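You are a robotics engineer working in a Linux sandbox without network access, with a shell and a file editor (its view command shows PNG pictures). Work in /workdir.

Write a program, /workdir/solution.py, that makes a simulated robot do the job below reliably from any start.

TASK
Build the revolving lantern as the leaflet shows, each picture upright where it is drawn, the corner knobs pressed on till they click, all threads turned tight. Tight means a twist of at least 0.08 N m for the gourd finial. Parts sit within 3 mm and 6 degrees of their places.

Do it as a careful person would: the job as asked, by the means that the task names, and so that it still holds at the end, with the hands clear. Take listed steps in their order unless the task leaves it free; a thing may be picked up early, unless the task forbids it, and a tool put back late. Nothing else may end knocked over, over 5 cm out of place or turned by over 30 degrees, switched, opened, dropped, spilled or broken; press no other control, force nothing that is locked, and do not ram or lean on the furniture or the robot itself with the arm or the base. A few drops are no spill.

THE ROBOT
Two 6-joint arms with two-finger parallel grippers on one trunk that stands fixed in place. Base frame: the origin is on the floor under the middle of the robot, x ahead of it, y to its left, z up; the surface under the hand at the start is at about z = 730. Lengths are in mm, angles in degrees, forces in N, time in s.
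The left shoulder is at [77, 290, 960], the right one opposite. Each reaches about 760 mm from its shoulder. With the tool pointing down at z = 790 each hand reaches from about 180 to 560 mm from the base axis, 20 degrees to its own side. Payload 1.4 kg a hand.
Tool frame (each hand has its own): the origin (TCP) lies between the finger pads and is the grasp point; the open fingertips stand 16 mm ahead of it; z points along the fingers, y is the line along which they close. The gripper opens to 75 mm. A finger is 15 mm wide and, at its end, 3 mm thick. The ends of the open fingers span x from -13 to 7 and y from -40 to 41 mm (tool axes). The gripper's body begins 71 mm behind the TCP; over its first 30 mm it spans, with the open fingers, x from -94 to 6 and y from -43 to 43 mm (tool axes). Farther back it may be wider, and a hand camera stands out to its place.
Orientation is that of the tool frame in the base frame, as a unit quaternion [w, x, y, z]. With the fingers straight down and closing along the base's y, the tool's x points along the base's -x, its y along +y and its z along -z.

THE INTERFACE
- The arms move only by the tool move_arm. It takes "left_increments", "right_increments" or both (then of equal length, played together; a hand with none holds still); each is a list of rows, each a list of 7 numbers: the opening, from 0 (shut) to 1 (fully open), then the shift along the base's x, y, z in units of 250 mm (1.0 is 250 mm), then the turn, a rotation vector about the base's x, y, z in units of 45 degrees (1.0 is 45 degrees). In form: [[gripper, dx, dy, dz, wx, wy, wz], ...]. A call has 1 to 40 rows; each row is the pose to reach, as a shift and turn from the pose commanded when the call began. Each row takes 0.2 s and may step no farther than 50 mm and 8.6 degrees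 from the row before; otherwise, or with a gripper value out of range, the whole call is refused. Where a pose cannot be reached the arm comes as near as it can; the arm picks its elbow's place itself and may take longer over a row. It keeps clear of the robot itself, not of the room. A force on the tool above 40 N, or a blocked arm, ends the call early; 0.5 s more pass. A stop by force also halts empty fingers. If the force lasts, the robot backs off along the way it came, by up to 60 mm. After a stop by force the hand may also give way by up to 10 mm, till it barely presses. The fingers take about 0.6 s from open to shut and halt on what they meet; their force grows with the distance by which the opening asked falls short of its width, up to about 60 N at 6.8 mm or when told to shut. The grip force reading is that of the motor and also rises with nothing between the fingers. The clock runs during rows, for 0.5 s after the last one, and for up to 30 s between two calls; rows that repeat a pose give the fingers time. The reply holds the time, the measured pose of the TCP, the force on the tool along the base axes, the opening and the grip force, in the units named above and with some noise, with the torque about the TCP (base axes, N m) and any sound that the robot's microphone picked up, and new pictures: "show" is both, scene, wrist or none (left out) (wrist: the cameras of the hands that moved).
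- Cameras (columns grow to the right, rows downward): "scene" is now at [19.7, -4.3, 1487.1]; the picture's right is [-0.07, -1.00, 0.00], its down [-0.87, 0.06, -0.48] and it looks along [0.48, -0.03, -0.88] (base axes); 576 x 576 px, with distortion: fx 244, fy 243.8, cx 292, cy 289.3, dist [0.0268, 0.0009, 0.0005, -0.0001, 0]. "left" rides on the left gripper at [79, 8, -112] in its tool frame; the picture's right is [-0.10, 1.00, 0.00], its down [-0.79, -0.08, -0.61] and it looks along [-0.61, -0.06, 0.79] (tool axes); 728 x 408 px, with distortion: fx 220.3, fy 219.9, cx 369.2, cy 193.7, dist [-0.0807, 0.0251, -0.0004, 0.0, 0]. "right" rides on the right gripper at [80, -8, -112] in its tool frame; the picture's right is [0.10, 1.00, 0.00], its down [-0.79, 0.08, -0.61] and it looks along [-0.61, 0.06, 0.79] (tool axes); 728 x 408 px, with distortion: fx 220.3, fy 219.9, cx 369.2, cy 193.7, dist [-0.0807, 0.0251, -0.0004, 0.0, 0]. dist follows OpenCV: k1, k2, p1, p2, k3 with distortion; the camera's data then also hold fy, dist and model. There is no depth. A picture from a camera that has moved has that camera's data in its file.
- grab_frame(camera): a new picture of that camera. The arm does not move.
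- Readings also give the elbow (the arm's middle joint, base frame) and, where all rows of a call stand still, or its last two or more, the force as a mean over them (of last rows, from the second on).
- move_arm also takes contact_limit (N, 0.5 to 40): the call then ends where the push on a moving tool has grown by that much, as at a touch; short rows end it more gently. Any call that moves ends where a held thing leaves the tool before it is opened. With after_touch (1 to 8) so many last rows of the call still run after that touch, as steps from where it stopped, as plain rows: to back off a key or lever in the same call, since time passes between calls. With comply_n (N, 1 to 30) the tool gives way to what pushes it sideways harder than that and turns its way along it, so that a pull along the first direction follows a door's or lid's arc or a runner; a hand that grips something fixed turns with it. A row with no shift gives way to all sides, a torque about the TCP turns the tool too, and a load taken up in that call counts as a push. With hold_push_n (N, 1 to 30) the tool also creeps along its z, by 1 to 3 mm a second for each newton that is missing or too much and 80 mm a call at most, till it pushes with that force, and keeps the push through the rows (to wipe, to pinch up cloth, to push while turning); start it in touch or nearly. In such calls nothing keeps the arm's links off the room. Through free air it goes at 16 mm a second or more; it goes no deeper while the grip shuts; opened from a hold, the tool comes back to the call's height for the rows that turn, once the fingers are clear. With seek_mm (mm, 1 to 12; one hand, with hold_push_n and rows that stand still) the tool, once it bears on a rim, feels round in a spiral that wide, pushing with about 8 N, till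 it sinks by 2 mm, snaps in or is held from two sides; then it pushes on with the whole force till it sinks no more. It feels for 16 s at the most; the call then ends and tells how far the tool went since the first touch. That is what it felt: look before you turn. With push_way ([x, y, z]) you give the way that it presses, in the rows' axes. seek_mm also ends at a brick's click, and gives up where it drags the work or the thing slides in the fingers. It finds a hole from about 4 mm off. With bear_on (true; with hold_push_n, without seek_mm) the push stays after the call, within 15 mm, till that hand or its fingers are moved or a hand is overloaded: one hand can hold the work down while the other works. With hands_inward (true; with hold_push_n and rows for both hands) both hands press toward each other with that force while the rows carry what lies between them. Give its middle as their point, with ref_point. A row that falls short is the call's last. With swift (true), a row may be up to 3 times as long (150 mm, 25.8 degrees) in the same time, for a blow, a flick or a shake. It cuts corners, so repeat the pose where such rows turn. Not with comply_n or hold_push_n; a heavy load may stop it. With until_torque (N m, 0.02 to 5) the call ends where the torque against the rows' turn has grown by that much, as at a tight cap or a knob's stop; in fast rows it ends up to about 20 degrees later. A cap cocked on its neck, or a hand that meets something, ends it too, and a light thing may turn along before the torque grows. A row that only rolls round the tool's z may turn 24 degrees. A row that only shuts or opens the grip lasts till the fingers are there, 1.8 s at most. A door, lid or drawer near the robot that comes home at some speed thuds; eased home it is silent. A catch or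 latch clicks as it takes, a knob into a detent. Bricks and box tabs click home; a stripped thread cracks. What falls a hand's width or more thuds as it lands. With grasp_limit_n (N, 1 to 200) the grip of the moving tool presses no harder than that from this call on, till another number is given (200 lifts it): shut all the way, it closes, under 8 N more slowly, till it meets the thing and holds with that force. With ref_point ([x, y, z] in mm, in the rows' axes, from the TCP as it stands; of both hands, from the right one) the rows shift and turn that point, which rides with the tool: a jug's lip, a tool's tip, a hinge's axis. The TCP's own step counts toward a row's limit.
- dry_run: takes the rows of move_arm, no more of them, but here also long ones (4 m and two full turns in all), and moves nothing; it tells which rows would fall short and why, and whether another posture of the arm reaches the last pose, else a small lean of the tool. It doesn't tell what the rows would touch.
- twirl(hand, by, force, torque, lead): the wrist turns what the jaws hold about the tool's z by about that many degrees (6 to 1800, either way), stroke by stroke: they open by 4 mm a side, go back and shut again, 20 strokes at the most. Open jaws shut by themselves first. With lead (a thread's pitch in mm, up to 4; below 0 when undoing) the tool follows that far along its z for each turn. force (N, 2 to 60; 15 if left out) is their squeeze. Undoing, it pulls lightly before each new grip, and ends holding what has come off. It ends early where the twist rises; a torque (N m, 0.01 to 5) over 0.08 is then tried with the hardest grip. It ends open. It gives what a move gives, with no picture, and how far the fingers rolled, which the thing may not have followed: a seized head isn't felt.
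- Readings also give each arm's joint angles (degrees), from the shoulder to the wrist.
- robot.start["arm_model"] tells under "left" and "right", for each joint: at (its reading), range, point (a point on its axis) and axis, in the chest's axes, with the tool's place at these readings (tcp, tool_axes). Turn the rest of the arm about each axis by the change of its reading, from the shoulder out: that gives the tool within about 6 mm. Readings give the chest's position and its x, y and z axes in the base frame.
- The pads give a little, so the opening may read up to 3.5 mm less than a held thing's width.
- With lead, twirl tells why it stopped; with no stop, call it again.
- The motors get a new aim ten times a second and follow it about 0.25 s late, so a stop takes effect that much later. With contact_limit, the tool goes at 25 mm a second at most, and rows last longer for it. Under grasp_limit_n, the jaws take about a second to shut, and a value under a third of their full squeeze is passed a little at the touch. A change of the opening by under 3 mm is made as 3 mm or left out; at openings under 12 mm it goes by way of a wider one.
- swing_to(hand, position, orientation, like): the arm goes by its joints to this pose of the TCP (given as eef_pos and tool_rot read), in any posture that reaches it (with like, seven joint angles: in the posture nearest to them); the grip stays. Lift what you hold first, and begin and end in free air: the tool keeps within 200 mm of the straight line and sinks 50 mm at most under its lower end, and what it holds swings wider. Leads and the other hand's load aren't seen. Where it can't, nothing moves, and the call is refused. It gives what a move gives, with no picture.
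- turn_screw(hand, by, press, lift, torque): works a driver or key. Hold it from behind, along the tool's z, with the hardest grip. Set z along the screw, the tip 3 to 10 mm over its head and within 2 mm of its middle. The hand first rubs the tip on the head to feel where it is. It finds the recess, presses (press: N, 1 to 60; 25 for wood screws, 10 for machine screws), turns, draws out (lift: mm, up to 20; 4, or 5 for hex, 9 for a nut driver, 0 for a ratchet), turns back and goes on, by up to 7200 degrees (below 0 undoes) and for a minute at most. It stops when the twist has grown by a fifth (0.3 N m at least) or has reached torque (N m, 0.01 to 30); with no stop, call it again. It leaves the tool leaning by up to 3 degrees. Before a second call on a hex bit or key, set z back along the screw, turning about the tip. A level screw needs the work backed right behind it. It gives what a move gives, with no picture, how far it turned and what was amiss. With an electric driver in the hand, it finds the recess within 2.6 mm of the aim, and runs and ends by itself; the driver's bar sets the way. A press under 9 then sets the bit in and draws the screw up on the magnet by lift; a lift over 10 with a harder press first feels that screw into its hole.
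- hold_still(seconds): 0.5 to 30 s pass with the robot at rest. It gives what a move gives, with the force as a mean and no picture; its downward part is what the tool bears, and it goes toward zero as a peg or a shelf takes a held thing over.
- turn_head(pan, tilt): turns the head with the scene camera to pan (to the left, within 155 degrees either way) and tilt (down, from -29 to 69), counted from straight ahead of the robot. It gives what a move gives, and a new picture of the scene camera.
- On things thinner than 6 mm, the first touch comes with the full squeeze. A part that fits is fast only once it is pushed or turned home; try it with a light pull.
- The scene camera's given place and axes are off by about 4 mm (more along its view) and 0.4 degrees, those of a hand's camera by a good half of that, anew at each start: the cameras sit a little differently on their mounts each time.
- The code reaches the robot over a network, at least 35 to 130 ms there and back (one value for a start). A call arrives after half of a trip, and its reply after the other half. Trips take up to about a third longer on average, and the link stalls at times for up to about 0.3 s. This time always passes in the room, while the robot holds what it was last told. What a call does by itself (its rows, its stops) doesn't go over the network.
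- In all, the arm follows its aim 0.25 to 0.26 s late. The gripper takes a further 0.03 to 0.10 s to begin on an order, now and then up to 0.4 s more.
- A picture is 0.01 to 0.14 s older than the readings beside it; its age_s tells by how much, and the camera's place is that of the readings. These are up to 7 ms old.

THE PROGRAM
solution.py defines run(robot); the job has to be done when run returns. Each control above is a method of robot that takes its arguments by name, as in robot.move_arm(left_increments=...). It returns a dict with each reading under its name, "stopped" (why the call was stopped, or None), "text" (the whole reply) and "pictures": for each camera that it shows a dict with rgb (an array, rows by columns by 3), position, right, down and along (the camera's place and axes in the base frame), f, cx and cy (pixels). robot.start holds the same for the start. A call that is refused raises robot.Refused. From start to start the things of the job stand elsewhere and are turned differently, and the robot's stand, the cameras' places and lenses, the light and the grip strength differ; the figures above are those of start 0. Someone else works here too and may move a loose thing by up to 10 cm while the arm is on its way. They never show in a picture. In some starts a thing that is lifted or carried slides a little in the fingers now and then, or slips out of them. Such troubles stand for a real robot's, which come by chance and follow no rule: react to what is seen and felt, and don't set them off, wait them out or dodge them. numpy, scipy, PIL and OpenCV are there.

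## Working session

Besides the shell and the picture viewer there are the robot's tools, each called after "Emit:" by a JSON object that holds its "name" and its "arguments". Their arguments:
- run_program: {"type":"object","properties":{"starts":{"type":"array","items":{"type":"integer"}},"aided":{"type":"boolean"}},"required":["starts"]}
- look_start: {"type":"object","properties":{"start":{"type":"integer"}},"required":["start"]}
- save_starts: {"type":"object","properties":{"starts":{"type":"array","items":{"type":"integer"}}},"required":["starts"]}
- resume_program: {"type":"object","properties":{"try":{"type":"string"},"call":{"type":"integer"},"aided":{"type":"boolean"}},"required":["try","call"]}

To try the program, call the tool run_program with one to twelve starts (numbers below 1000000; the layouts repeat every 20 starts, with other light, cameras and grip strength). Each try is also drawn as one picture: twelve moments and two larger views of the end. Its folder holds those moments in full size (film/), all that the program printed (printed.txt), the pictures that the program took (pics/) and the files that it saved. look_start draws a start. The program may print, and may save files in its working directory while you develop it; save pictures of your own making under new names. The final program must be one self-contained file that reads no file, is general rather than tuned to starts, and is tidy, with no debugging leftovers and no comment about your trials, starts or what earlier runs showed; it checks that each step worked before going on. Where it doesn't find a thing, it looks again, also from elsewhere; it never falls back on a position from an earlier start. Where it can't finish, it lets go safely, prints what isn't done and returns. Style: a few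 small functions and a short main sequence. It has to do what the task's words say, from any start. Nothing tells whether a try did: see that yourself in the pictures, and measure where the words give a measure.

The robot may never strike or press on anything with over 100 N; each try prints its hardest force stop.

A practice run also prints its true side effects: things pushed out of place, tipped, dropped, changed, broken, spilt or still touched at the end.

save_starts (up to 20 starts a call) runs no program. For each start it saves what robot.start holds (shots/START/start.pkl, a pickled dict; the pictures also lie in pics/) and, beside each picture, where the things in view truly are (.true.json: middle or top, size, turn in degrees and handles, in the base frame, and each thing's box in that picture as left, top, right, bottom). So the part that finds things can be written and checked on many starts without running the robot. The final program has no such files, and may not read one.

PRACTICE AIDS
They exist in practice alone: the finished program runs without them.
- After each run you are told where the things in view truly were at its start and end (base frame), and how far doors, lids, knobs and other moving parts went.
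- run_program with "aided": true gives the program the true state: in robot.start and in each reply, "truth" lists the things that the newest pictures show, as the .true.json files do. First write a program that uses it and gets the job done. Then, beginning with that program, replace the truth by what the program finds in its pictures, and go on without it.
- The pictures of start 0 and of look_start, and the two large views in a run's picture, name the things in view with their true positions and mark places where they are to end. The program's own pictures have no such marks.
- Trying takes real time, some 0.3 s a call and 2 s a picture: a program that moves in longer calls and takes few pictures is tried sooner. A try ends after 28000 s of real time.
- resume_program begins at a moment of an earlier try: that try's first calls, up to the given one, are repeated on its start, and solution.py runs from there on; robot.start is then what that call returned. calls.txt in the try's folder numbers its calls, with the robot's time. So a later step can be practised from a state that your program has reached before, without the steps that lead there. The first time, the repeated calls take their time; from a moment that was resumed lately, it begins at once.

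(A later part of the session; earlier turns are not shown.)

```bash
cd /workdir/dev; cat src/a_geom.py src/b_see.py
```

```text
import dataclasses
import functools

import cv2
import numpy as np
from scipy.linalg import block_diag
from scipy.spatial import ConvexHull
from scipy.spatial.transform import Rotation


# ---------------------------------------------------------------- poses (4 x 4, mm and degrees)

def pose(place=(0, 0, 0), turn=(0, 0, 0)):
    """A pose from a position and a rotation vector."""
    out = np.eye(4)
    out[:3, :3] = cv2.Rodrigues(np.radians(np.array(turn, float)))[0]
    out[:3, 3] = place
    return out


def at(x=0., y=0., z=0., yaw=0.):
    return pose((x, y, z), (0, 0, yaw))


def inv(frame):
    out = np.eye(4)
    out[:3, :3] = frame[:3, :3].T
    out[:3, 3] = -frame[:3, 3] @ frame[:3, :3]
    return out


def carry(frame, points):
    return np.asarray(points, float) @ frame[:3, :3].T + frame[:3, 3]


def turn_of(frame):
    return Rotation.from_matrix(frame[:3, :3]).as_rotvec(degrees=True)


def yaw_of(frame):
    return np.degrees(np.arctan2(frame[1, 0], frame[0, 0]))


def wrap(angle, period=360):
    return (angle + period / 2) % period - period / 2


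def norm(vectors):
    return np.linalg.norm(vectors, axis=-1)


def unit(vectors):
    return vectors / (norm(vectors)[..., None] + 1e-12)


# ---------------------------------------------------------------- solids

class Piece:
    """A convex solid."""

    def __init__(self, corners):
        self.corners = np.array(corners, float)
        hull = ConvexHull(self.corners)
        self.planes, self.faces = np.unique(hull.equations.round(6), axis=0), self.corners[hull.simplices]

    def outline(self, eye):
        """The closed chain of corners that bounds the solid as seen from eye."""
        rays = self.corners - eye
        ahead = unit(unit(rays).mean(0))
        across = unit(np.cross(ahead, (.36, .48, .8)))
        flat = rays @ np.c_[across, np.cross(ahead, across)] / np.maximum(rays @ ahead, 1e-3)[:, None]
        return self.corners[cv2.convexHull(flat.astype('f4'), returnPoints=False, clockwise=True)[:, 0]]

    def blocks(self, eye, points, reach):
        """Whether the sight lines to the points, taken reach times as long, pass through it."""
        start = self.planes[:, :3] @ eye + self.planes[:, 3]
        slope = (points - eye) @ self.planes[:, :3].T
        slope[np.abs(slope) < 1e-9] = 1e-9
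        cross = -start / slope
        enter = np.where(slope < 0, cross, 0).max(1)
        return enter < np.where(slope > 0, cross, reach).min(1).clip(max=reach)

    def cloud(self, spacing=9.):
        """Points spread over its surface."""
        count = int(np.ptp(self.corners, axis=0).max() / spacing * 1.5) + 1
        shares = np.array([(a, b, count - a - b) for a in range(count + 1) for b in range(count + 1 - a)]) / count
        points = (shares @ self.faces).reshape(-1, 3)
        return points[np.unique((points / spacing * 1.5).round(), axis=0, return_index=True)[1]]

    def gap(self, points):
        return (points @ self.planes[:, :3].T + self.planes[:, 3]).max(-1)


def ring(radius, z, x=0., y=0., count=32):
    angle = np.arange(count) * 2 * np.pi / count
    return np.c_[x + radius * np.cos(angle), y + radius * np.sin(angle), np.full(count, z)]


def oblong(half_x, half_y, z, x=0., y=0.):
    return np.array([(x + a * half_x, y + b * half_y, z) for a, b in ((1, 1), (-1, 1), (-1, -1), (1, -1))], float)


def turned(*profile, count=32):
    """A solid of revolution from (radius, z) pairs."""
    return Piece(np.vstack([ring(radius, z, count=count) for radius, z in profile]))


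def block(half_x, half_y, low, high, x=0., y=0.):
    return Piece(np.vstack([oblong(half_x, half_y, z, x, y) for z in (low, high)]))


# ---------------------------------------------------------------- pictures

def soft(value, low, high):
    return np.clip((value - low) / (high - low), 0, 1)


def red(rgb):
    r, g, b = np.moveaxis(rgb, -1, 0)
    return soft((r + b - 2 * g) / (r + g + b + 60), .01, .14) * soft((r - g) / (r + g + 40), .02, .12)


def lacquer(rgb):
    """Red paint in the light, against other colours and against the dark of a hole or a side."""
    return red(rgb) * soft(rgb[..., 0], 25, 130)


def yellow(rgb):
    r, g, b = np.moveaxis(rgb, -1, 0)
    return soft((np.minimum(r, g) - b) / (g + b + 30), .02, .18)


def gold(rgb):
    r, g, b = np.moveaxis(rgb, -1, 0)
    return soft((np.minimum(r, g) - b) / (g + b + 30), .1, .5)


def wood(rgb):
    r, g, b = np.moveaxis(rgb, -1, 0)
    return yellow(rgb) * (1 - soft((np.minimum(r, g) - b) / (g + b + 30), .36, .52))


def green(rgb):
    r, g, b = np.moveaxis(rgb, -1, 0)
    return soft((g - np.maximum(r, b)) / (g + r + 30), -.02, .16)


def blue(rgb):
    r, g, b = np.moveaxis(rgb, -1, 0)
    return soft((b - r) / (b + r + 30), .05, .3)


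def bright(rgb):
    return np.log(rgb.sum(-1) + 30)


def look_up(image, pixels):
    grid = np.clip(pixels, -9, 2000).astype('f4').reshape(len(pixels), -1, 2)
    found = cv2.remap(image, grid, None, cv2.INTER_LINEAR, borderMode=cv2.BORDER_REPLICATE)
    return found.reshape(pixels.shape[:-1] + image.shape[2:])


def colour_cast(data):
    """A camera's colour cast, from the dark greys in a picture, which are mostly the robot's own."""
    pixels = np.asarray(data['rgb'], 'f4')[::2, ::2].reshape(-1, 3) + .5
    pixels = pixels[(pixels[:, 1] > 20) & (pixels[:, 1] < 80)]
    hues, middle = np.log(pixels / pixels[:, 1:2]), np.zeros(3, 'f4')
    for width in (.25, .15, .1, .08, .06):
        middle = np.median(hues[np.abs(hues - middle).max(1) < width], 0)
    return np.exp(middle) / np.float32((1, 1, .98))


class Picture:
    """One picture with its lens; points are given in the camera's frame."""

    def __init__(self, data, cast=1):
        self.rgb, self.levels = np.asarray(data['rgb'], 'f4') / cast, {}
        self.focal = np.array([data['f'], data.get('fy', data['f'])])
        self.middle = np.array([data['cx'], data['cy']])
        self.dist = np.array(data.get('dist', np.zeros(5)), float)
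        self.size = np.array(self.rgb.shape[1::-1])
        self.free = np.ones(self.rgb.shape[:2], 'f4')
        self.eye = pose(data['position'])
        self.eye[:3, :3] = Rotation.from_matrix(np.c_[data['right'], data['down'], data['along']]).as_matrix()

    def pixels(self, points):
        flat = points[..., :2] / np.maximum(points[..., 2:], 1.)
        x, y = np.moveaxis(flat, -1, 0)
        r2 = x * x + y * y
        k1, k2, p1, p2, _ = self.dist
        skew = np.stack([2 * p1 * x * y + p2 * (r2 + 2 * x * x), p1 * (r2 + 2 * y * y) + 2 * p2 * x * y], -1)
        return (flat * (1 + k1 * r2 + k2 * r2 * r2)[..., None] + skew) * self.focal + self.middle

    def rays(self, pixels):
        lens = np.array([[self.focal[0], 0, self.middle[0]], [0, self.focal[1], self.middle[1]], [0, 0, 1]])
        flat = cv2.undistortPointsIter(np.array(pixels, float).reshape(-1, 1, 2), lens, self.dist, None, None,
                                       (cv2.TERM_CRITERIA_COUNT, 30, 0))[:, 0]
        return np.c_[flat, np.ones(len(flat))]

    def shows(self, pixels, margin=3):
        return ((pixels > margin) & (pixels < self.size - 1 - margin)).all(-1)

    def colours(self, pixels):
        return look_up(self.rgb, pixels)

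    def level(self, pixels, tint, blur):
        if (tint, blur) not in self.levels:
            self.levels[tint, blur] = cv2.GaussianBlur(tint(self.rgb).astype('f4'), (0, 0), blur)
        return look_up(self.levels[tint, blur], pixels)

    def claim(self, shape, frame):
        """Marks the pixels of a thing that has been found, so that they count for no other."""
        for piece in shape.pieces:
            outline = cv2.convexHull(self.pixels(carry(inv(self.eye) @ frame, piece.corners)).round().astype('i4'))
            cv2.fillConvexPoly(self.free, outline, 0.)

    def edges(self, pixels, outward, tint, width):
        """How far outward each pixel's edge lies, where the tint falls off, and how clear it is."""
        steps = np.arange(-width - 1.5, width + 1.6, .5)
        level = tint(self.colours(pixels[:, None] + outward[:, None] * steps[:, None]))
        fall = level[:, :-6] + level[:, 1:-5] + level[:, 2:-4] - level[:, 4:-2] - level[:, 5:-1] - level[:, 6:]
        best = (fall * (1 - .3 * (steps[3:-3] / width) ** 2)).argmax(1)
        shift, clear = steps[3:-3][best], fall[np.arange(len(best)), best] / 3
        near = np.arange(-2, 2.1, .5)
        for _ in range(2):
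            rgb = self.colours(pixels[:, None] + outward[:, None] * (shift[:, None] + near)[..., None])
            contrast = rgb[:, 0] - rgb[:, -1]
            share = ((rgb - rgb[:, -1:]) * contrast[:, None]).sum(-1) / (contrast ** 2).sum(-1).clip(1)[:, None]
            shift = shift + np.clip(share.clip(0, 1).sum(1) * .5 - 2.25, -.75, .75)
        return shift, soft(clear, .1, .4) * soft(norm(contrast), 8, 30)


class Shape:
    """A body of convex pieces, and flat marks on it: loops with the tint inside if counterclockwise from above.

    Both are given with the tint that sets them off, or pieces with None if their outline is not to be looked for.
    """

    def __init__(self, solids, marks=()):
        self.solids, self.marks = list(solids), list(marks)
        self.pieces = [piece for piece, _ in solids]

    def __add__(self, other):
        return Shape(self.solids + other.solids, self.marks + other.marks)

    def moved(self, frame, traced=True):
        return Shape([(Piece(carry(frame, piece.corners)), tint if traced else None) for piece, tint in self.solids],
                     [(carry(frame, loop), tint) for loop, tint in self.marks if traced])

    def cloud(self):
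        return np.vstack([piece.cloud() for piece in self.pieces])

    def samples(self, picture, frame, covers=(), spacing=3.):
        """Visible points on its edges, their directions and tints; frame and covers are in the camera's frame."""
        eye = inv(frame)[:3, 3]
        loops = [(piece.outline(eye), tint, piece) for piece, tint in self.solids if tint]
        loops += [(loop, tint, None) for loop, tint in self.marks
                  if abs(unit(np.cross(loop[1] - loop[0], loop[2] - loop[1])) @ unit(loop.mean(0) - eye)) > .2]
        points, ways, tints = [np.zeros((0, 3))], [np.zeros((0, 3))], []
        for loop, tint, own in loops:
            sides = np.roll(loop, -1, 0) - loop
            sight = loop + sides / 2 - eye
            length = norm(np.cross(sides, unit(sight))) / norm(sight) * picture.focal[0]
            ends = np.r_[0, np.cumsum(length)]
            count = int(np.clip(ends[-1] / spacing, 10, 240))
            along = (np.arange(count) + .5) * ends[-1] / count
            side = np.searchsorted(ends, along) - 1
            point = loop[side] + sides[side] * ((along - ends[side]) / length[side])[:, None]
            way = unit(sides[side])
            outside = point + unit(np.cross(point - eye, way)) * -.004 * norm(point - eye)[:, None]
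            seen = np.ones(count, bool)
            for piece in self.pieces:
                if piece is not own:
                    seen &= ~(piece.blocks(eye, outside, 9.) if own else piece.blocks(eye, point, .995))
            points.append(point[seen])
            ways.append(way[seen])
            tints += [tint] * seen.sum()
        points, ways, tints = np.vstack(points), np.vstack(ways), np.array(tints, object)
        ahead = carry(frame, points)
        seen = picture.shows(picture.pixels(ahead)) & (ahead[:, 2] > 10)
        seen &= ~hidden(ahead, covers)
        return points[seen], ways[seen], tints[seen]


def hidden(points, covers, margin=.008):
    """Which points (camera frame) lie behind, or within an angle of, the covers: (shape, frame) pairs."""
    out = np.zeros(len(points), bool)
    nudges = margin * np.array([(1, 0, 0), (-1, 0, 0), (0, 1, 0), (0, -1, 0)])
    spread = (points + nudges[:, None] * points[:, 2:]).reshape(-1, 3)
    for shape, frame in covers:
        back = inv(frame)
        local = carry(back, spread)
        for piece in shape.pieces:
            out |= piece.blocks(back[:3, 3], local, .995).reshape(4, -1).any(0)
    return out


def normals(picture, frame, points, ways):
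    pixels = picture.pixels(carry(frame, points))
    way = unit(picture.pixels(carry(frame, points + .1 * ways)) - pixels)
    return pixels, np.c_[-way[:, 1], way[:, 0]]


def fit(picture, shape, place, spread, start, covers=(), widths=(4, 3, 2, 1.5)):
    """Fits unknowns of covariance spread so that the shape's edges meet those in the picture.

    place(unknowns) is the shape's frame in the camera's. Blur may shift all edges of a tint a little in or out.
    Returns the unknowns, their covariance and the share of the edges that was found.
    """
    points, ways, tints = shape.samples(picture, place(start), covers)
    if len(points) < 8:
        return start, spread, 0.
    count, kinds = len(start), list(dict.fromkeys(tints))
    swell = np.array([tints == tint for tint in kinds], float).T
    prior = block_diag(np.linalg.inv(spread), np.eye(len(kinds)) / .25 ** 2)
    x = np.r_[start, np.zeros(len(kinds))]
    for width in widths:
        pixels, outward = normals(picture, place(x[:count]), points, ways)
        shift, weight = np.zeros(len(pixels)), np.zeros(len(pixels))
        for tint in kinds:
            these = tints == tint
            shift[these], weight[these] = picture.edges(pixels[these], outward[these], tint, width)
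        shift -= swell @ x[count:]
        nudged = np.array([picture.pixels(carry(place(x[:count] + step), points)) for step in .01 * np.eye(count)])
        slopes = np.c_[((nudged - pixels) * outward).sum(-1).T / .01, swell]
        step = np.zeros(len(x))
        for scale in np.geomspace(width / 2, width / 5, 4):
            trust = weight / (1 + ((shift - slopes @ step) / scale) ** 2) / max(scale, .6) ** 2
            information = prior + slopes.T @ (slopes * trust[:, None])
            step = np.linalg.solve(information, slopes.T @ (trust * shift) - prior @ x)
        x = x + step
    share = np.mean((np.abs(shift - slopes @ step) < .8) & (weight > .25))
    return x[:count], np.linalg.inv(information)[:count, :count], share


def search(picture, shape, frames, covers=(), reach=2.5):
    """How well the shape matches the picture in each of many frames near to the first."""
    points, ways, tints = shape.samples(picture, frames[0], covers, spacing=6.)
    if not len(points):
        return np.zeros(len(frames))
    turns, places = frames[:, :3, :3].transpose(0, 2, 1), frames[:, None, :3, 3]
    pixels = picture.pixels(points @ turns + places)
    way = unit(picture.pixels((points + .1 * ways) @ turns + places) - pixels)
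    outward = np.stack([-way[..., 1], way[..., 0]], -1) * reach
    score = np.zeros(len(frames))
    for tint in set(tints):
        these = tints == tint
        inner, outer = (picture.level(pixels[:, these] + side * outward[:, these], tint, reach / 2) for side in (-1, 1))
        counts = picture.shows(pixels[:, these]) * look_up(picture.free, pixels[:, these] - outward[:, these])
        score += ((inner - outer).clip(-.3, .6) * counts).sum(1)
    return score / len(points)


def poses(twists):
    """Many poses at once, from rows of a shift and a rotation vector."""
    out = np.tile(np.eye(4), (len(twists), 1, 1))
    out[:, :3, :3], out[:, :3, 3] = Rotation.from_rotvec(twists[:, 3:], degrees=True).as_matrix(), twists[:, :3]
    return out


def find(picture, shape, place, spread, covers=()):
    """Like fit, for one shape, but first tries many values of the unknowns."""
    frame = place(np.zeros(len(spread)))
    nudged = [inv(frame) @ place(step) for step in .1 * np.eye(len(spread))]
    slopes = np.array([np.r_[change[:3, 3], turn_of(change)] for change in nudged]) / .1
    draws = np.random.default_rng(0).normal(size=(1500, len(spread))) @ np.linalg.cholesky(spread).T
    draws[0], best = 0, np.zeros(len(spread))
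    for scale, reach in ((1.2, 3.), (.3, 2.)):
        trials = best + scale * draws
        best = trials[search(picture, shape, frame @ poses(trials @ slopes), covers, reach).argmax()]
    return fit(picture, shape, place, spread, best, covers)


def hunt(picture, shape, tint, period, spots, count):
    """Tries an upright shape on the spots where its tint shows. Returns the best distinct scores and frames."""
    back, step = inv(picture.eye), min(period, 15)
    pixels = picture.pixels(carry(back, spots + shape.cloud.mean(0)))
    spots = spots[picture.shows(pixels) & (picture.level(pixels, tint, 3.) > .15)]
    tiles, scores, frames, found = spots[:, :2] // 120, [np.zeros(0)], [np.zeros((0, 4, 4))], []
    for tile in np.unique(tiles, axis=0):
        near = spots[(tiles == tile).all(1)]
        near = near[norm(near - near.mean(0)).argsort()]
        for yaw in np.arange(0, period, step / 2 if period > 90 else step):
            frames.append(poses(np.c_[near, np.tile((0, 0, yaw), (len(near), 1))]))
            scores.append(search(picture, shape, back @ frames[-1], reach=2.))
    scores, frames = np.hstack(scores), np.vstack(frames)
    nudges = poses(np.random.default_rng(0).uniform(-1, 1, (400, 6)) * (5, 5, 0, 0, 0, 7))
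    while len(scores) and len(found) < count:
        trials = frames[scores.argmax()] @ nudges
        fine = search(picture, shape, back @ trials, reach=1.2)
        found.append((fine.max(), trials[fine.argmax()]))
        apart = norm(frames[:, :2, 3] - found[-1][1][:2, 3]) > 25
        scores, frames = scores[apart], frames[apart]
    return sorted(found, key=lambda entry: -entry[0])
```

```bash
cd /workdir/dev; cat src/c_parts.py src/d_arm.py
```

```text
# ---------------------------------------------------------------- the parts, each in its own frame with z up

TABLE, TRAY, DECK = 730., 736., 754.
CORNERS = ((60, 60), (-60, 60), (-60, -60), (60, -60))
WELLS = ((0, 33), (0, -33))

DECK_RIM = np.vstack([oblong(75, 75, 0), oblong(5, 35, 0, 70)[::-1]])
BASE = Shape([(block(75, 75, -14, 0), None)], [
    (loop, lacquer) for loop in [DECK_RIM, ring(4.05, 0)[::-1]]
    + [oblong(5.1, 5.1, 0, *corner)[::-1] for corner in CORNERS] + [ring(19.6, 0, *well)[::-1] for well in WELLS]])
CANDLE = Shape([(turned((17.5, 0), (19, 1.5), (19, 25)), None)], [(ring(18, 25), bright)])
SPINDLE = Shape([(turned((6, 12), (6, 99)), yellow), (turned((2.5, 0), (4, 3), (4, 12)), yellow),
                 (turned((2.7, 99), (2.7, 117), (1, 122)), None)])
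SPINDLE_HOLDER = Shape([(block(11, 11, 0, 10), yellow)])
DRUM = Shape([(turned((7, 53), (7, 64)), yellow), (turned((40.5, 0), (40.5, 52)), None)],
             [(ring(40.5, 52), bright), (ring(3, 64)[::-1], bright)])
WHEEL = Shape([(turned((40, 0), (40, 7)), yellow), (turned((7, 0), (7, 17)), None)], [(ring(7, 17), red), (ring(3, 17)[::-1], lacquer)])
GROOVE = ((9.05, -1.8, 13), (9.05, -1.8, 131), (9.05, 1.8, 131), (9.05, 1.8, 13))
POST = Shape([(block(9, 9, 12, 138), yellow), (Piece([*oblong(3.5, 3.5, 0), *block(5, 5, 2, 12).corners]), yellow),
              (turned((4, 138), (4, 152), (1.5, 160)), yellow)],
             [(carry(at(yaw=yaw), GROOVE), bright) for yaw in (0, 90, 180, 270)])
POST_HOLDER = Shape([(block(12, 12, 0, 10), yellow)])
FIELD = ((-46.5, -1.55, 6), (46.5, -1.55, 6), (46.5, -1.55, 118), (-46.5, -1.55, 118))
PANELS = {tint: Shape([(Piece([*oblong(52, 1.5, 0), *block(54.5, 1.5, 4, 124).corners]), yellow)],
                      [(oblong(50, 1.5, 124.1), bright)] + [(carry(at(yaw=yaw), FIELD), tint) for yaw in (0, 180)])
          for tint in (red, gold, blue, green)}
STILE = Shape([(block(4, 1.5, 4, 124, x=-50.5), wood)])
RACK = Shape([(block(43, 6, 0, 10), None)])
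ROOF = Shape([(block(75, 75, 0, 8), None), (turned((8.5, 8), (8.5, 20)), None), (turned((3, 20), (3, 30)), None)], [
    (loop, lacquer) for loop in [oblong(75, 75, 8)] + [ring(4.6, 8, *corner)[::-1] for corner in CORNERS]
    + [oblong(20, 20, 8, x * 29 / 60, y * 29 / 60)[::-1] for x, y in CORNERS]])
KNOB = Shape([(turned((9, 0), (9, 11), (7.6, 16), (4.3, 21.5)), gold)])
FINIAL = Shape([(turned((11.5, 0), (12.5, 12), (6.5, 19)), gold), (turned((6, 19), (8.2, 24.4), (6.5, 28), (1, 34)), gold)])

FINGER = [(x, y, z) for z, low, high, thick in ((16, -3, 7, 3), (-14, -19, 7, 13), (-48, -45, 7, 24.5), (-71, -48, 7, 24.5))
          for x in (low, high) for y in (0, thick)]
FINGERS = [Shape([(Piece(np.array(FINGER) * (1, side, 1)), None)]) for side in (1, -1)]
PALM = Shape([(Piece([(x, y, z) for x in (-94, 7) for y in (-46, 46) for z in (-67, -240)]), None)])
HOUSING = Shape([(Piece([(x, y, z) for x, z in ((97, -96), (113, -117), (80, -150), (0, -200), (0, -110))
                         for y in (-32, 32)]), None)])
STAND = Shape([(block(125, 440, 800, 866, x=38), None)] + [(Piece([*ring(58, 860, 60, y, 12), *ring(58, 1200, 60, y, 12)]), None) for y in (300, -300)])


def hand(width):
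    """The gripper's shapes with their frames in the tool's frame."""
    return [(FINGERS[0], at(y=width / 2)), (FINGERS[1], at(y=-width / 2)), (PALM, at())]


# ---------------------------------------------------------------- the arms

JOINTS = [0, 1, 3, 4, 5, 6]
DOWN = pose(turn=(0, 180, 0))
OPENING = 75.
BACKLASH = np.array([.18, .08, .05, .03, .1, .06])
FRICTION = np.array([.37, 1.35, .7, .5, .72, .6])
STIFFNESS = np.array([80, 80, 80, 10, 10, 10])
PLAY = np.array([.08, .1, .1, .12, .1, .1])


class Trouble(Exception):
    """A step that did not work."""


class Arm:
    """One arm. Its joints' true angles differ from the readings by offsets that are learnt from pictures."""

    def __init__(self, robot, side):
        self.robot, self.side = robot, side
        model, chest = robot.start['arm_model'][side], np.array(robot.start['chest position'])
        self.zero, self.limits = np.array(model['at'])[JOINTS], np.array(model['range'], float)[JOINTS]
        self.limits += (3, -3)
        self.limits[2, 0] = 22
        self.pivots, self.axes = np.array(model['point'])[JOINTS] + chest, unit(np.array(model['axis'])[JOINTS])
        self.rest = pose(model['tcp'] + chest)
        self.rest[:3, :3] = Rotation.from_matrix(np.transpose(model['tool_axes'])).as_matrix()
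        self.mount = inv(self.rest) @ Picture(robot.start['pictures'][side]).eye
        self.cast = colour_cast(robot.start['pictures'][side])
        self.read, self.sent, self.slack = self.zero.copy(), self.zero.copy(), np.zeros(6)
        self.lead = np.array([-FRICTION, FRICTION])
        self.opening = self.width = robot.start[side + '_gripper_width']
        self.reply, self.load = robot.start, []
        # joint offsets, shift and turn of the camera on its mount, passing play of the joints, the base's place and yaw
        self.errors = np.zeros(21)
        self.spread = np.diag(np.r_[1, .8, .8, 2, 2, 3, 2, 2, 2, .2, .2, .2, PLAY, 1, 1, 1] ** 2)

    def chain(self, angles):
        """The tool's pose at these angles, and how it moves for each degree of each joint."""
        frame, pivots, axes = np.eye(4), np.zeros((6, 3)), np.zeros((6, 3))
        for j, change in enumerate(angles - self.zero):
            pivots[j], axes[j] = carry(frame, self.pivots[j]), frame[:3, :3] @ self.axes[j]
            swing = pose(turn=self.axes[j] * change)
            swing[:3, 3] = self.pivots[j] - swing[:3, :3] @ self.pivots[j]
            frame = frame @ swing
        frame = frame @ self.rest
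        return frame, np.c_[np.radians(np.cross(axes, frame[:3, 3] - pivots)), axes].T

    def offsets(self, errors=None):
        errors = self.errors if errors is None else errors
        return errors[:6] + errors[12:18] - self.slack

    def tool(self, errors=None):
        return self.chain(self.read + self.offsets(errors))[0]

    def lens(self, errors=None):
        """The camera's pose in the tool's frame."""
        errors = self.errors if errors is None else errors
        return pose(errors[6:9]) @ self.mount @ pose(turn=errors[9:12])

    def eye(self, errors=None):
        return self.tool(errors) @ self.lens(errors)

    def solve(self, goal, angles=None):
        """The readings at which the tool truly is at goal, leaning where it must, and its miss in mm and degrees."""
        if angles is None:
            way = goal[:2, 3] - self.pivots[0, :2]
            heading = np.degrees(np.arctan2(way[1], way[0]))
            roll = wrap(heading - yaw_of(goal @ pose(turn=(0, 180, 0))))
            angles = np.array([heading * self.axes[0, 2], 30, 80, 50, 90, np.clip(roll, -110, 110) * self.axes[0, 2]])
        weights, offsets, (low, high) = np.array([1, 1, 1, .7, .7, .7]), self.offsets(), self.limits.T
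        for _ in range(20):
            frame, slopes = self.chain(angles + offsets)
            miss = np.r_[goal[:3, 3] - frame[:3, 3], turn_of(goal @ inv(frame))]
            slopes, free = slopes * weights[:, None], np.ones(6, bool)
            for _ in range(3):
                step = np.linalg.solve(slopes.T @ slopes * np.outer(free, free) + .01 * np.eye(6),
                                       slopes.T @ (miss * weights) * free)
                stuck = (angles <= low) & (step < 0) | (angles >= high) & (step > 0)
                if not stuck.any():
                    break
                free &= ~stuck
            if np.abs(step).max() < .004:
                break
            angles = np.clip(angles + step * min(1, 25 / np.abs(step).max()), low, high)
        return angles, norm(miss)

    def note(self, reply):
        """Takes in a reply; the TCP's reading refines the rounded joint angles."""
        angles = np.array(reply[self.side + '_joint angles'])[JOINTS]
        frame, slopes = self.chain(angles)
        slopes = slopes[:3]
        miss = reply[self.side + '_eef_pos'] - frame[:3, 3]
        angles = angles + slopes.T @ np.linalg.solve(slopes @ slopes.T + 6 * np.eye(3), miss)
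        self.slack = np.clip(self.slack + angles - self.read, -BACKLASH, BACKLASH)
        self.read, self.reply, self.width = angles, reply, reply[self.side + '_gripper_width']

    def send(self, path, still=3, **options):
        """Plays a list of commanded joint angles, a row each."""
        path = [np.clip(angles, *(self.limits + (-2.5, 2.5)).T) for angles in path]
        rows, last = [], self.sent
        for angles in path:
            before, after = self.chain(last)[0], self.chain(angles)[0]
            count = int(max(norm(after[:3, 3] - before[:3, 3]) / 42, norm(turn_of(after @ inv(before))) / 7.5)) + 1
            rows += list(np.linspace(last, angles, count + 1)[1:])
            last = angles
        rows += [last] * still
        while rows:
            start, steps = self.chain(self.sent)[0], []
            while rows and len(steps) < 40 and (not steps or norm(steps[-1][4:]) < 3.3):
                self.sent = rows.pop(0)
                frame = self.chain(self.sent)[0]
                steps.append([float(self.opening / OPENING), *((frame[:3, 3] - start[:3, 3]) / 250).tolist(),
                              *(turn_of(frame @ inv(start)) / 45).tolist()])
            self.note(self.robot.move_arm(**{self.side + '_increments': steps}, **options))
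            hitch = self.reply['stopped'] or 'out of reach' in self.reply['text'] and 'out of reach'
            if hitch:
                self.rebase()
                raise Trouble(f'{self.side} arm stopped: {hitch}')

    def reaches(self, stops):
        """Asks the robot whether the arm keeps clear of its own body through these joint readings."""
        start, rows = self.chain(self.sent)[0], []
        for angles in (*np.linspace(self.read, stops[0], 5)[1:], *stops[1:]):
            frame = self.chain(angles + (0, 2, 1, -.5, 0, 0))[0]
            rows.append([.5, *((frame[:3, 3] - start[:3, 3]) / 250).tolist(), *(turn_of(frame @ inv(start)) / 45).tolist()])
        return 'short' not in self.robot.dry_run(**{self.side + '_increments': rows})['text']

    def follow(self, path, free=True, still=3, **options):
        """Leads the joints' readings along path, each pushed just far enough ahead to beat its friction."""
        path = np.array([self.read, *path])
        moves = np.diff(path, axis=0)
        ways = np.zeros_like(moves)
        for i in range(len(moves)):
            ahead = path[min(i + 3, len(moves))] - path[i]
            ways[i] = np.where(np.abs(ahead) > .03, np.sign(ahead), ways[i - 1])
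        leads = self.lead.mean(0) + ways * (self.lead[1] - self.lead[0]) / 2
        self.send(path[1:] + leads, still, **options)
        if free:
            moved = (self.read - path[max(0, len(path) - 6)]) * ways[-1] > .12
            short = (path[-1] - self.read) * ways[-1] > .06
            change = np.clip(path[-1] - self.read, -1, 1) * np.where(moved, .4, short * .8)
            self.lead[0] += change * np.where(ways[-1] < 0, 1, .15)
            self.lead[1] += change * np.where(ways[-1] > 0, 1, .15)

    def line(self, goal, step):
        """Joint readings along the straight line from where the tool is to goal."""
        start, angles, path = self.tool(), self.read, []
        shift, turn = goal[:3, 3] - start[:3, 3], turn_of(goal @ inv(start))
        count = int(max(norm(shift), norm(turn) * 5) / step) + 1
        for share in np.arange(1, count + 1) / count:
            frame = pose(turn=turn * share) @ start
            frame[:3, 3] = start[:3, 3] + shift * share
            angles, miss = self.solve(frame, angles)
            path.append(angles)
        if miss > 15:
            raise Trouble(f'{self.side} arm cannot reach {goal[:3, 3].round()}')
        return path

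    def move(self, goal, step=15., **options):
        """Goes straight to goal, slowing down at the end."""
        path = self.line(goal, step)
        last = path[-2] if len(path) > 1 else self.read
        self.follow(path[:-1] + [last + (path[-1] - last) * share for share in (.5, .8, 1)], **options)

    def gap(self, tool, cloud, width, load=()):
        """How far the hand and its load keep from the points of cloud, the robot's stand and the trays."""
        bodies = [*hand(width), (HOUSING, at()), *load]
        own = np.vstack([carry(tool @ frame, piece.corners) for shape, frame in bodies[2:] for piece in shape.pieces])
        skin = np.vstack([own, carry(tool, HOUSING.cloud[::5]), carry(tool, PALM.cloud[::15])])
        gaps = [own[:, 2].min() - TRAY] + [piece.gap(skin).min() for piece in STAND.pieces]
        cloud = cloud[norm(cloud - tool[:3, 3]) < 260]
        if len(cloud):
            gaps += [piece.gap(carry(inv(tool @ frame), cloud)).min() for shape, frame in bodies for piece in shape.pieces]
        return min(gaps)

    def route(self, stops):
        """Joint readings for each row of a way through stops, eased at each."""
        path = []
        for start, end in zip(stops, stops[1:]):
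            before, after = self.chain(start)[0], self.chain(end)[0]
            rows = max(np.abs((end - start) / (5, 5, 6, 7, 7, 7.5)).max(), norm(turn_of(after @ inv(before))) / 7,
                       norm(after[:3, 3] - before[:3, 3]) / 38)
            if rows > .02:
                speeds = np.minimum(np.arange(1., rows + 3.5), 3)
                speeds = np.minimum(speeds, speeds[::-1])
                path += [start + (end - start) * share for share in np.cumsum(speeds) / speeds.sum()]
        return path or [stops[-1]]

    def raised(self, angles, height):
        frame = self.chain(angles + self.offsets())[0]
        return angles if frame[2, 3] > height else self.solve(at(z=height - frame[2, 3]) @ frame, angles)[0]

    def swing(self, end, cloud=np.zeros((0, 3))):
        """Goes by the joints, as high as it takes to clear the points of cloud."""
        def gaps(path):
            return [self.gap(self.chain(angles + self.offsets())[0], cloud, max(self.width, self.opening), self.load)
                    for angles in path]

        wanted, best = min(22, min(gaps([self.read, end])) - 1), None
        low = min(self.chain(angles)[0][2, 3] for angles in (self.read, end))
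        for height in np.r_[0, np.arange(low + 40, 1130, 35)]:
            path = self.route([self.read, self.raised(self.read, height), self.raised(end, height), end])
            fine = np.vstack([np.linspace(a, b, 3)[1:] for a, b in zip([self.read, *path], path)])
            least = min(gaps(fine))
            if best is None or least > best[0]:
                best = least, path
            if least >= wanted:
                break
        log('swing', self.side, round(wanted), round(best[0]), round(height), len(best[1]))
        if best[0] < min(wanted, 5):
            raise Trouble(f'{self.side} arm finds no free way')
        self.follow(best[1])

    def stoop(self, goal, sink=0., rise=20., axis=(0, 0, 1)):
        """Comes onto goal along axis, and on by sink, in one even move in which no joint has to break free late."""
        end = self.solve(goal, self.read)[0]
        heights = np.r_[np.arange(rise, 24, -10), np.arange(20, 0, -4), np.linspace(0, -sink, int(np.ceil(sink / 4)) + 1)]
        path = np.array([self.solve(at(*height * np.array(axis)) @ goal, end)[0] for height in heights])
        moves = end - path[0]
        ways = np.where(end - path[np.argmax(heights <= 20)] < -.3, -1, 1)
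        path -= ways * np.maximum(1.1 - moves * ways, 0) * soft(heights, rise * .45, rise)[:, None]
        path += ways * BACKLASH - self.slack
        back = np.array(self.route([self.read, path[0]]))
        back += np.where(path[0] > self.read, self.lead[1], self.lead[0])
        self.send([*back, *(path + np.where(ways > 0, self.lead[1], self.lead[0]))])
        if not sink:
            log('   stoop', ways, path[-1] - self.read)
            self.lead[(ways > 0).astype(int), range(6)] += .3 * np.clip(path[-1] - self.read, -.6, .6)

    def loaded(self, angles, force, point=(0, 0, 0)):
        """The angles to ask for, so that the joints' springs bear down on a point of the tool with a force."""
        frame, slopes = self.chain(angles + self.offsets())
        levers = slopes[2] + np.radians(np.cross(slopes[3:].T, frame[:3, :3] @ point))[:, 2]
        return angles - force * np.degrees(np.degrees(levers) / 1000 / STIFFNESS)

    def press(self, point, forces, **options):
        self.send([self.loaded(self.read, force, point) for force in forces], **options)

    def rebase(self):
        """Makes the commanded pose a known one again, after the robot has changed it by itself."""
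        self.sent = self.read.copy()
        frame = self.chain(self.sent)[0]
        self.note(self.robot.swing_to(hand=self.side, position=frame[:3, 3].tolist(), like=np.insert(self.sent, 2, 0).tolist(),
                                      orientation=np.roll(Rotation.from_matrix(frame[:3, :3]).as_quat(), 1).tolist()))

    def grip(self, width, **options):
        self.opening = width
        self.send([self.sent], still=6, **options)
        return self.width

    def photo(self):
        return Picture(self.robot.grab_frame(camera=self.side)['pictures'][self.side], self.cast)

    def site(self, errors=None):
        """The lantern's frame, on the deck of its base."""
        x, y, yaw = (self.errors if errors is None else errors)[18:]
        return at(x, y, DECK, yaw)

    def expect(self, site, shift, turn):
        """Forgets where the lantern was."""
        self.errors[18:] = *site[:2, 3], yaw_of(site)
        self.spread[18:], self.spread[:, 18:] = 0, 0
        self.spread[18:, 18:] = np.diag([shift, shift, turn]) ** 2

    def sight(self, picture, shape, covers=(), drift=0.):
        """Learns from a picture of the lantern, which may have drifted by some mm. Tells whether it was seen."""
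        self.errors[12:18], self.spread[12:18], self.spread[:, 12:18] = 0, 0, 0
        self.spread += np.diag(np.r_[np.zeros(12), PLAY, drift, drift, drift / 2] ** 2)
        covers = [(cover, inv(self.lens()) @ frame) for cover, frame in [*covers, *hand(self.width)]]
        change, spread, share = find(picture, shape, lambda x: inv(self.eye(self.errors + x)) @ self.site(self.errors + x),
                                     self.spread, covers)
        log('sight', self.side, round(share, 2), self.errors + change)
        if share > .45:
            self.errors, self.spread = self.errors + change, spread
        return share > .45
```

```bash
cd /workdir/dev; cat src/e_hand.py src/f_bench.py src/g_steps.py
```

```text
# ---------------------------------------------------------------- kinds of parts, and how to grip them

PINCH = (2, 0, 9)


@dataclasses.dataclass(eq=False)
class Kind:
    """How a kind of part is handled; heights are in its own frame."""
    name: str
    shape: Shape
    period: float               # it is gripped and set alike after this turn about z
    pinch: float                # height of the grip
    width: float                # what the jaws then hold
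    opening: float
    squeeze: float
    pitches: tuple              # how far the fingers may lean from the vertical, the best first
    depth: float                # how far it goes down into its seat
    lean: float = .3            # how crooked it may stand
    holder: Shape = Shape([])
    shifts: tuple = ((0, 0),)   # places of the grip, ahead and up, the best first
    aside: float = 0.           # how far from its side it is looked at
    front: Shape = None         # what the camera sees of it in the hand, if not all
    skirt: float = 0.           # how far it reaches down past the part of it that enters
    peek: float = 0.            # how far aside it is held to bring the lantern into view
    proud: float = 0.           # how far it stays above its seat until it is pressed or turned home
    traced: bool = False        # whether its edges help to find the lantern afterwards


KINDS = {kind.name: kind for kind in (
    Kind('candle', CANDLE, 15, 24, 38, 58, 15, (0, 15, -15, 30, -25), 12),
    Kind('spindle', SPINDLE, 15, 78, 12, 36, 30, (20, 10, 30, 0, 40, -10), 12, 1., SPINDLE_HOLDER),
    Kind('drum', DRUM, 15, 61, 14, 32, 20, (0, 15, 30, 45), 23, skirt=53),
    Kind('wheel', WHEEL, 15, 16, 14, 32, 20, (0, 15, 30), 12),
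    Kind('post', POST, 90, 108, 18, 40, 40, (20, 30, 10, 0, 40), 12, 1., POST_HOLDER, ((0, 0), (0, 15)), traced=True),
    *(Kind(name, PANELS[tint], 180, 113, 3, 28, 30, (30, 37, 44, 50, 23), 148, 3., RACK, ((0, 0), (12, 0), (-20, 0)),
           aside=60, front=STILE, traced=True)
      for name, tint in (('star panel', red), ('carp panel', gold), ('moon panel', blue), ('lotus panel', green))),
    Kind('roof', ROOF, 90, 17, 16.5, 36, 50, (0, 15, 30, 40), 22, peek=150, traced=True),
    Kind('knob', KNOB, 15, 12, 18, 38, 40, (0, 10, 20, 30, 40, -10), 14, proud=2.5),
    Kind('finial', FINIAL, 15, 9, 24.5, 44, 20, (0, 10, -10), 8, shifts=((-2, 0),), proud=6))}


@dataclasses.dataclass(eq=False)
class Part:
    kind: Kind
    frame: np.ndarray           # where it stands, or stood before it was taken
    held: np.ndarray = None     # its frame in the tool's


@dataclasses.dataclass(order=True)
class Plan:
    """A way to move a part: its frame and its seat as turned for the grip, which is given in its frame."""
    effort: float
    frame: np.ndarray = dataclasses.field(compare=False)
    grip: np.ndarray = dataclasses.field(compare=False)
    seat: np.ndarray = dataclasses.field(compare=False)
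    look: np.ndarray = dataclasses.field(compare=False)


def aim(point, yaw, pitch=0., back=0., lean=0.):
    """The tool's pose with the fingertips' pinch on a point or back from it, pitched towards yaw."""
    return at(*point, yaw) @ pose(turn=(lean, -pitch, 0)) @ DOWN @ at(z=-back) @ at(*-np.array(PINCH))


def effort(arm, goals, cloud, width, strict):
    """How awkward it is for the arm to take these poses in turn."""
    total, angles = 0, None
    for goal in goals:
        angles, miss = arm.solve(goal, angles)
        room = np.minimum(angles - arm.limits[:, 0], arm.limits[:, 1] - angles)
        total += strict * miss + (np.maximum(10 - room, 0) ** 2).sum() / 10 + abs(angles[5]) / 60
        total += max(angles[2] - 134, 0) ** 2 / 4
        if miss > 15:
            return total + 1000
        total += max(12 - arm.gap(arm.chain(angles + arm.offsets())[0], cloud, width), 0) ** 2
    return total


def plans(arm, part, seat, cloud):
    """Ways to grip a part and to set it into a seat of the lantern, the easiest first."""
    kind, found, yaws = part.kind, [], np.arange(0, 360, max(part.kind.period, 30))
    for (rank, pitch), (place, (along, up)) in itertools.product(enumerate(kind.pitches), enumerate(kind.shifts)):
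        if len(found) > 8 and min(found).effort < 3 * (rank + place):
            continue
        grip = aim((along, 0, kind.pinch + up), 0, pitch)
        sets = [effort(arm, [arm.site() @ seat @ at(z=rise, yaw=yaw) @ grip for rise in (kind.depth + kind.skirt + 22, 0)],
                       cloud, kind.width + 12, 80) for yaw in yaws]
        for yaw in yaws if min(sets) < 1000 else ():
            frame = part.frame @ at(yaw=yaw)
            take = effort(arm, [frame @ grip, at(z=18) @ frame @ grip], cloud, kind.opening, 15)
            if take < 1000:
                look, side = min((effort(arm, [frame @ grip @ at(0, side, -70)], cloud, kind.opening, 3), side)
                                 for side in {kind.aside, -kind.aside})
                found.append(Plan(take + look / 2 + min(sets) + 3 * (rank + place), frame, grip,
                                  seat @ at(yaw=yaws[np.argmin(sets)]), frame @ grip @ at(0, side, -70)))
    return sorted(found)


def locate(arm, picture, shape, frame, sigmas, covers=(), pivot=0.):
    """Refines a shape's frame from a picture, all in the tool's frame. Returns it and the share of edges found."""
    back = inv(arm.lens())

    def moved(x):
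        return frame @ at(z=pivot) @ pose(x[:3], x[3:]) @ at(z=-pivot)

    covers = [(cover, back @ place) for cover, place in [*covers, *hand(arm.width)]]
    x, _, share = find(picture, shape, lambda x: back @ moved(x), np.diag(np.square(sigmas)), covers)
    log('locate', round(share, 2), x)
    return moved(x), share


# ---------------------------------------------------------------- the bench: what stands where

PARK = np.array([-40, 5, 85, 80, 90, -20.])
HANDY = (350, -55)


def grid(z, spacing=5.):
    """Points over the part of the table that the arms reach."""
    x, y = np.meshgrid(np.arange(150, 720, spacing), np.arange(-720, 560, spacing), indexing='ij')
    return np.stack([x, y, np.full(x.shape, z)], -1)


class Bench:
    """The arms, the loose parts, and the lantern as far as it is built."""

    def __init__(self, robot):
        self.robot, self.arms = robot, [Arm(robot, side) for side in ('left', 'right')]
        self.cast = colour_cast(robot.start['pictures']['scene'])
        self.loose, self.lantern, self.busy = [], BASE, None

    def cloud(self, arm, but=None):
        """Points on all that is in the arm's way."""
        if not self.loose and self.lantern is BASE:
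            return grid(900., 25.).reshape(-1, 3)
        return np.vstack([carry(arm.site(), self.lantern.cloud)] + [
            carry(part.frame, part.kind.shape.cloud) for part in self.loose if part is not but and part.held is None])

    def nearest(self, point):
        return min(self.arms, key=lambda arm: norm(arm.pivots[0, :2] - point[:2]))

    def park(self, but=None):
        for arm in self.arms:
            if arm is not but and np.abs(arm.read - PARK).max() > 10:
                arm.swing(PARK, self.cloud(arm))
        self.busy = but

    def overview(self):
        self.park()
        return Picture(self.robot.grab_frame(camera='scene')['pictures']['scene'], self.cast)

    def view(self, arm, turn=0., pitch=25., back=80., lean=0., covers=(), drift=1.):
        """Looks at the lantern, turned from the arm's own side. Returns the picture if it was seen."""
        top = arm.site()[:3, 3] + (0, 0, self.lantern.cloud[:, 2].max())
        goal, cloud = aim(top, arm.heading(top) + turn, pitch, back, lean), self.cloud(arm)
        angles, miss = arm.solve(goal)
        if miss < 25 and arm.gap(arm.chain(angles + arm.offsets())[0], cloud, OPENING) > 20 and arm.reaches([angles]):
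            arm.opening = OPENING
            arm.swing(angles, cloud)
            picture = arm.photo()
            if arm.sight(picture, self.lantern, covers, drift):
                return picture
        log('no view', turn, pitch, back, round(miss))

    def learn(self, arm, count=6):
        """Learns the arm's errors from views of the lantern."""
        self.park(arm)
        views = ((0, 15, 170, 0), (45, 15, 130, 10), (-50, 15, 130, -10), (-10, 25, 90, 0), (60, 0, 80, 10), (-75, 0, 100, -10))
        if sum(self.view(arm, *view, drift=0.) is not None for view in views[:count]) < 2:
            raise Trouble(f'the {arm.side} hand does not see the base')

    def watch(self, arm):
        """Parks the other arm and looks at the lantern; returns the picture."""
        self.park(arm)
        for turn, pitch, drift in ((0, 25, 1.5), (25, 35, 5), (-25, 15, 8)):
            picture = self.view(arm, turn, pitch, drift=drift)
            if picture:
                return picture
        raise Trouble('the lantern is not where it was')

    def handy_site(self, picture, base):
        """A free place on the table where both arms reach the lantern well."""
        picture.free[:] = 1
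        picture.claim(Shape([(block(90, 90, -24, 0), None)]), base)
        points = grid(TABLE)
        pixels = picture.pixels(carry(inv(picture.eye), points))
        bare = (picture.level(pixels, yellow, .7) > .4) | (look_up(picture.free, pixels) < .5)
        room = 5 * cv2.distanceTransform(cv2.medianBlur(bare.astype('u1'), 3), cv2.DIST_C, 3)
        parts = np.vstack([carry(part.frame, part.kind.shape.cloud[::5]) for part in self.loose])
        sweep = KDTree(parts[:, :2]).query(points[..., :2])[0]
        cost = norm(points[..., :2] - HANDY) + 10 * np.maximum(88 - room, 0) + 3 * np.maximum(115 - sweep, 0)
        return points.reshape(-1, 3)[cost.argmin(), :2]


# ---------------------------------------------------------------- taking and setting a part

def approach(bench, arm, part, seat, skip):
    """Brings the open hand before the part and looks at it closely. Returns the plan for it."""
    kind = part.kind
    for shift, turn in ((9, 20), (4, 4), (4, 4)):
        usable = (plan for plan in plans(arm, part, seat, bench.cloud(arm, part))[:12]
                  if arm.reaches(arm.series([plan.look, plan.frame @ plan.grip]))
                  and arm.reaches(arm.series([arm.site() @ plan.seat @ at(z=rise) @ plan.grip for rise in (kind.depth + 22, 0)])))
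        choice = list(itertools.islice(usable, skip + 1))
        if not choice:
            raise Trouble(f'the {kind.name} is out of reach')
        plan, arm.opening = choice[-1], kind.opening
        log('plan', round(plan.effort), 'pitch', round(np.degrees(np.arccos(-plan.grip[2, 2]))), plan.grip[:3, 3], 'yaws', round(yaw_of(plan.frame)), round(yaw_of(plan.seat)), arm.solve(plan.frame @ plan.grip)[0])
        arm.swing(arm.solve(plan.look)[0], bench.cloud(arm))
        back = inv(arm.tool())
        covers = [(other.kind.shape, back @ other.frame) for other in bench.loose
                  if other is not part and norm(other.frame[:3, 3] - part.frame[:3, 3]) < 160]
        turn = turn if kind.period == 90 and kind.holder.solids else 4 if kind.period > 15 or kind.holder.solids else .01
        seen, share = locate(arm, arm.photo(), kind.shape + kind.holder, back @ plan.frame,
                             (shift, shift, 1, kind.lean, kind.lean if kind.period < 180 else .2, turn), covers)
        if share < .4:
            raise Trouble(f'the {kind.name} is not where it was')
        part.frame = arm.tool() @ seen
        change = inv(plan.frame) @ part.frame
        if norm(change[:3, 3]) < 12 and (kind.period == 15 or abs(yaw_of(change)) < 6):
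            return plan
    raise Trouble(f'the {kind.name} does not stand still')


def regard(bench, arm, part, lantern=True):
    """Looks at the part in the hand, which may have slid, and at the lantern. Tells whether that was seen."""
    kind, picture = part.kind, arm.photo()
    if abs(arm.width - kind.width + .7) > 2.5:
        raise Trouble(f'the {kind.name} is not in the hand as it should be')
    (kept, share), (slid, better) = (
        locate(arm, picture, kind.front or kind.shape, part.held, sigmas, [(bench.lantern, inv(arm.tool()) @ arm.site())], kind.pinch)
        for sigmas in ((.7, .5, .7, .25, .5, .15), (3, .5, 4, .25, 4, .15)))
    part.held = slid if better > share + .15 else kept
    arm.load = [(kind.shape, part.held)]
    return lantern and arm.sight(picture, bench.lantern, arm.load, drift=.7)


def take(bench, arm, part, grip):
    """Grips the part and lifts it off its place."""
    kind, goal = part.kind, part.frame @ grip
    arm.stoop(goal, rise=70, axis=-goal[:3, 2])
    log('at grip', (inv(goal) @ arm.tool())[:3, 3], turn_of(inv(goal) @ arm.tool()))
    width = arm.grip(0, grasp_limit_n=kind.squeeze)
    log('gripped', kind.name, width, arm.reply[arm.side + '_gripper_force'], (inv(goal) @ arm.tool())[:3, 3])
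    if abs(width - kind.width + .7) > 2:
        raise Trouble(f'the fingers missed the {kind.name}')
    held = inv(arm.tool()) @ part.frame
    if kind.period > 15:
        held = at(*PINCH) @ pose(turn=turn_of(inv(held @ grip)) * (1, 0, 1)) @ at(*-np.array(PINCH)) @ held
    part.held = at(y=-carry(held, carry(grip, PINCH))[1]) @ held
    arm.move(at(z=25) @ goal, 6)
    regard(bench, arm, part, lantern=False)


def insert(bench, arm, part, seat):
    """Sets the held part into its seat, as far as it goes without force."""
    kind, sink = part.kind, min(part.kind.depth - part.kind.proud, 36)

    def goal(rise):
        return arm.site() @ at(z=rise) @ seat @ inv(part.held)

    def height():
        miss = inv(arm.site() @ seat) @ arm.tool() @ part.held
        log('height', miss[:3, 3], turn_of(miss), arm.reply[arm.side + '_ft_force'])
        return miss[2, 3]

    if kind.peek:
        aside = unit(arm.pivots[0] * (0, 1, 0)) * kind.peek
        arm.swing(arm.solve(at(*aside) @ goal(kind.depth + 40))[0], bench.cloud(arm))
        if not regard(bench, arm, part):
            raise Trouble('the lantern is not where it was')
    arm.swing(arm.solve(goal(kind.depth + kind.skirt + 26))[0], bench.cloud(arm))
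    if not regard(bench, arm, part, not kind.peek) and not kind.peek:
        log('unseen')
    if kind.skirt:
        arm.move(goal(kind.depth + 26), 8)
    for _ in range(4):
        aimed = goal(kind.depth + 6)
        arm.stoop(aimed)
        drift = carry(arm.tool() @ part.held, (0, 0, kind.skirt)) - carry(aimed @ part.held, (0, 0, kind.skirt))
        regard(bench, arm, part, not kind.peek)
        log('hover', drift)
        arm.stoop(at(*-.3 * drift[:2]) @ goal(kind.depth), sink + 3, rise=24)
        if kind.depth - sink > kind.proud and height() < kind.depth - sink + 5:
            arm.move(goal(-3), 8, free=False)
        if height() < kind.proud + 3.5:
            return
        regard(bench, arm, part, not kind.peek)
        log('STUCK')
        arm.move(at(z=kind.depth + 14 - height()) @ arm.tool(), 5)
    raise Trouble(f'the {kind.name} does not go into its seat')


def let_go(arm, opening):
    """Eases the arm, opens the fingers and draws them off."""
    arm.follow([arm.read], free=False)
    arm.load = []
    arm.grip(opening)
    arm.move(at(z=30) @ arm.tool(), 8)


def put_back(bench, arm, part):
    """Returns the held part to the place it came from."""
    goal = part.frame @ inv(part.held)
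    arm.swing(arm.solve(at(z=30) @ goal)[0], bench.cloud(arm))
    arm.stoop(at(z=12) @ goal, 14)
    let_go(arm, part.kind.opening)
    part.held = None


def press_home(bench, arm, part, seat):
    """Presses the held knob down, harder each time, until it clicks."""
    arm.grip(0, grasp_limit_n=60)
    for force in (11, 15, 19, 23, 27, 31):
        with contextlib.suppress(Trouble):
            arm.press(part.held[:3, 3], (force - 5, force - 2, force))
        log('press', force, (inv(arm.site() @ seat) @ arm.tool() @ part.held)[:3, 3], arm.reply[arm.side + '_ft_force'])
        if 'snap' in arm.heard:
            break
    arm.press(part.held[:3, 3], (force * .5, 0))
    if 'snap' not in arm.heard:
        raise Trouble('the knob did not click')


def screw_home(bench, arm, part, seat):
    """Turns the finial down, stroke by stroke, until the twist is well over what is asked."""
    kind, idle, rise = part.kind, [], part.kind.proud

    def arc(start, turn):
        return arm.series([arm.site() @ at(yaw=yaw) @ inv(arm.site()) @ start
                           for yaw in np.linspace(0, turn, int(abs(turn) / 6) + 2)[1:]], arm.read)

    def twist(turn):
        arm.follow([arm.loaded(angles, 5) for angles in arc(arm.site() @ at(z=rise, yaw=yaw) @ seat @ inv(part.held), -turn)], free=False, still=2)
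        return arm.reply[arm.side + '_ft_torque'][2]

    for _ in range(24):
        yaw = yaw_of(arm.tool() @ part.held @ inv(arm.site() @ seat))
        for _ in range(12):
            if arm.read[5] * arm.axes[0, 2] > 70:
                break
            near = len(idle) > 6 and idle[-1] > np.median(idle) + .08
            turn = 12 if near else 45
            idle.append(twist(turn))
            yaw -= turn
            log('twist', turn, round(idle[-1], 2), arm.read[5].round(), arm.width, (inv(arm.site() @ seat) @ arm.tool() @ part.held)[:3, 3])
            if len(idle) > 8 and sum(value > np.median(idle) + .13 for value in idle[-5:]) >= 2:
                return
        arm.follow([arm.read], free=False)
        arm.grip(kind.width + 14)
        start = arm.site() @ seat @ at(z=rise, yaw=yaw) @ aim((-2, 0, kind.pinch), 0)
        arm.follow(arc(start, wrap(arm.heading(start[:3, 3]) - yaw_of(start @ DOWN)) + 90))
        picture, expected = arm.photo(), inv(arm.tool()) @ arm.site() @ at(z=rise) @ seat
        arm.sight(picture, bench.lantern, [(kind.shape, expected)], drift=2)
        expected = inv(arm.tool()) @ arm.site() @ at(z=rise) @ seat
        part.held, share = locate(arm, picture, kind.shape, expected, (.4, .4, 1.5, .1, .1, .01))
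        rise = float(np.clip((inv(arm.site() @ seat) @ arm.tool() @ part.held)[2, 3], 0, kind.proud))
        log('finial', round(rise, 1), part.held[:3, 3])
        if abs(arm.grip(0, grasp_limit_n=22) - kind.width) > 2.5:
            raise Trouble('the finial is off its stud')
        part.held = inv(arm.tool()) @ arm.site() @ at(z=rise) @ seat @ at(yaw=yaw_of(arm.tool() @ DOWN @ inv(arm.site() @ seat)))
    raise Trouble('the finial does not get tight')
```

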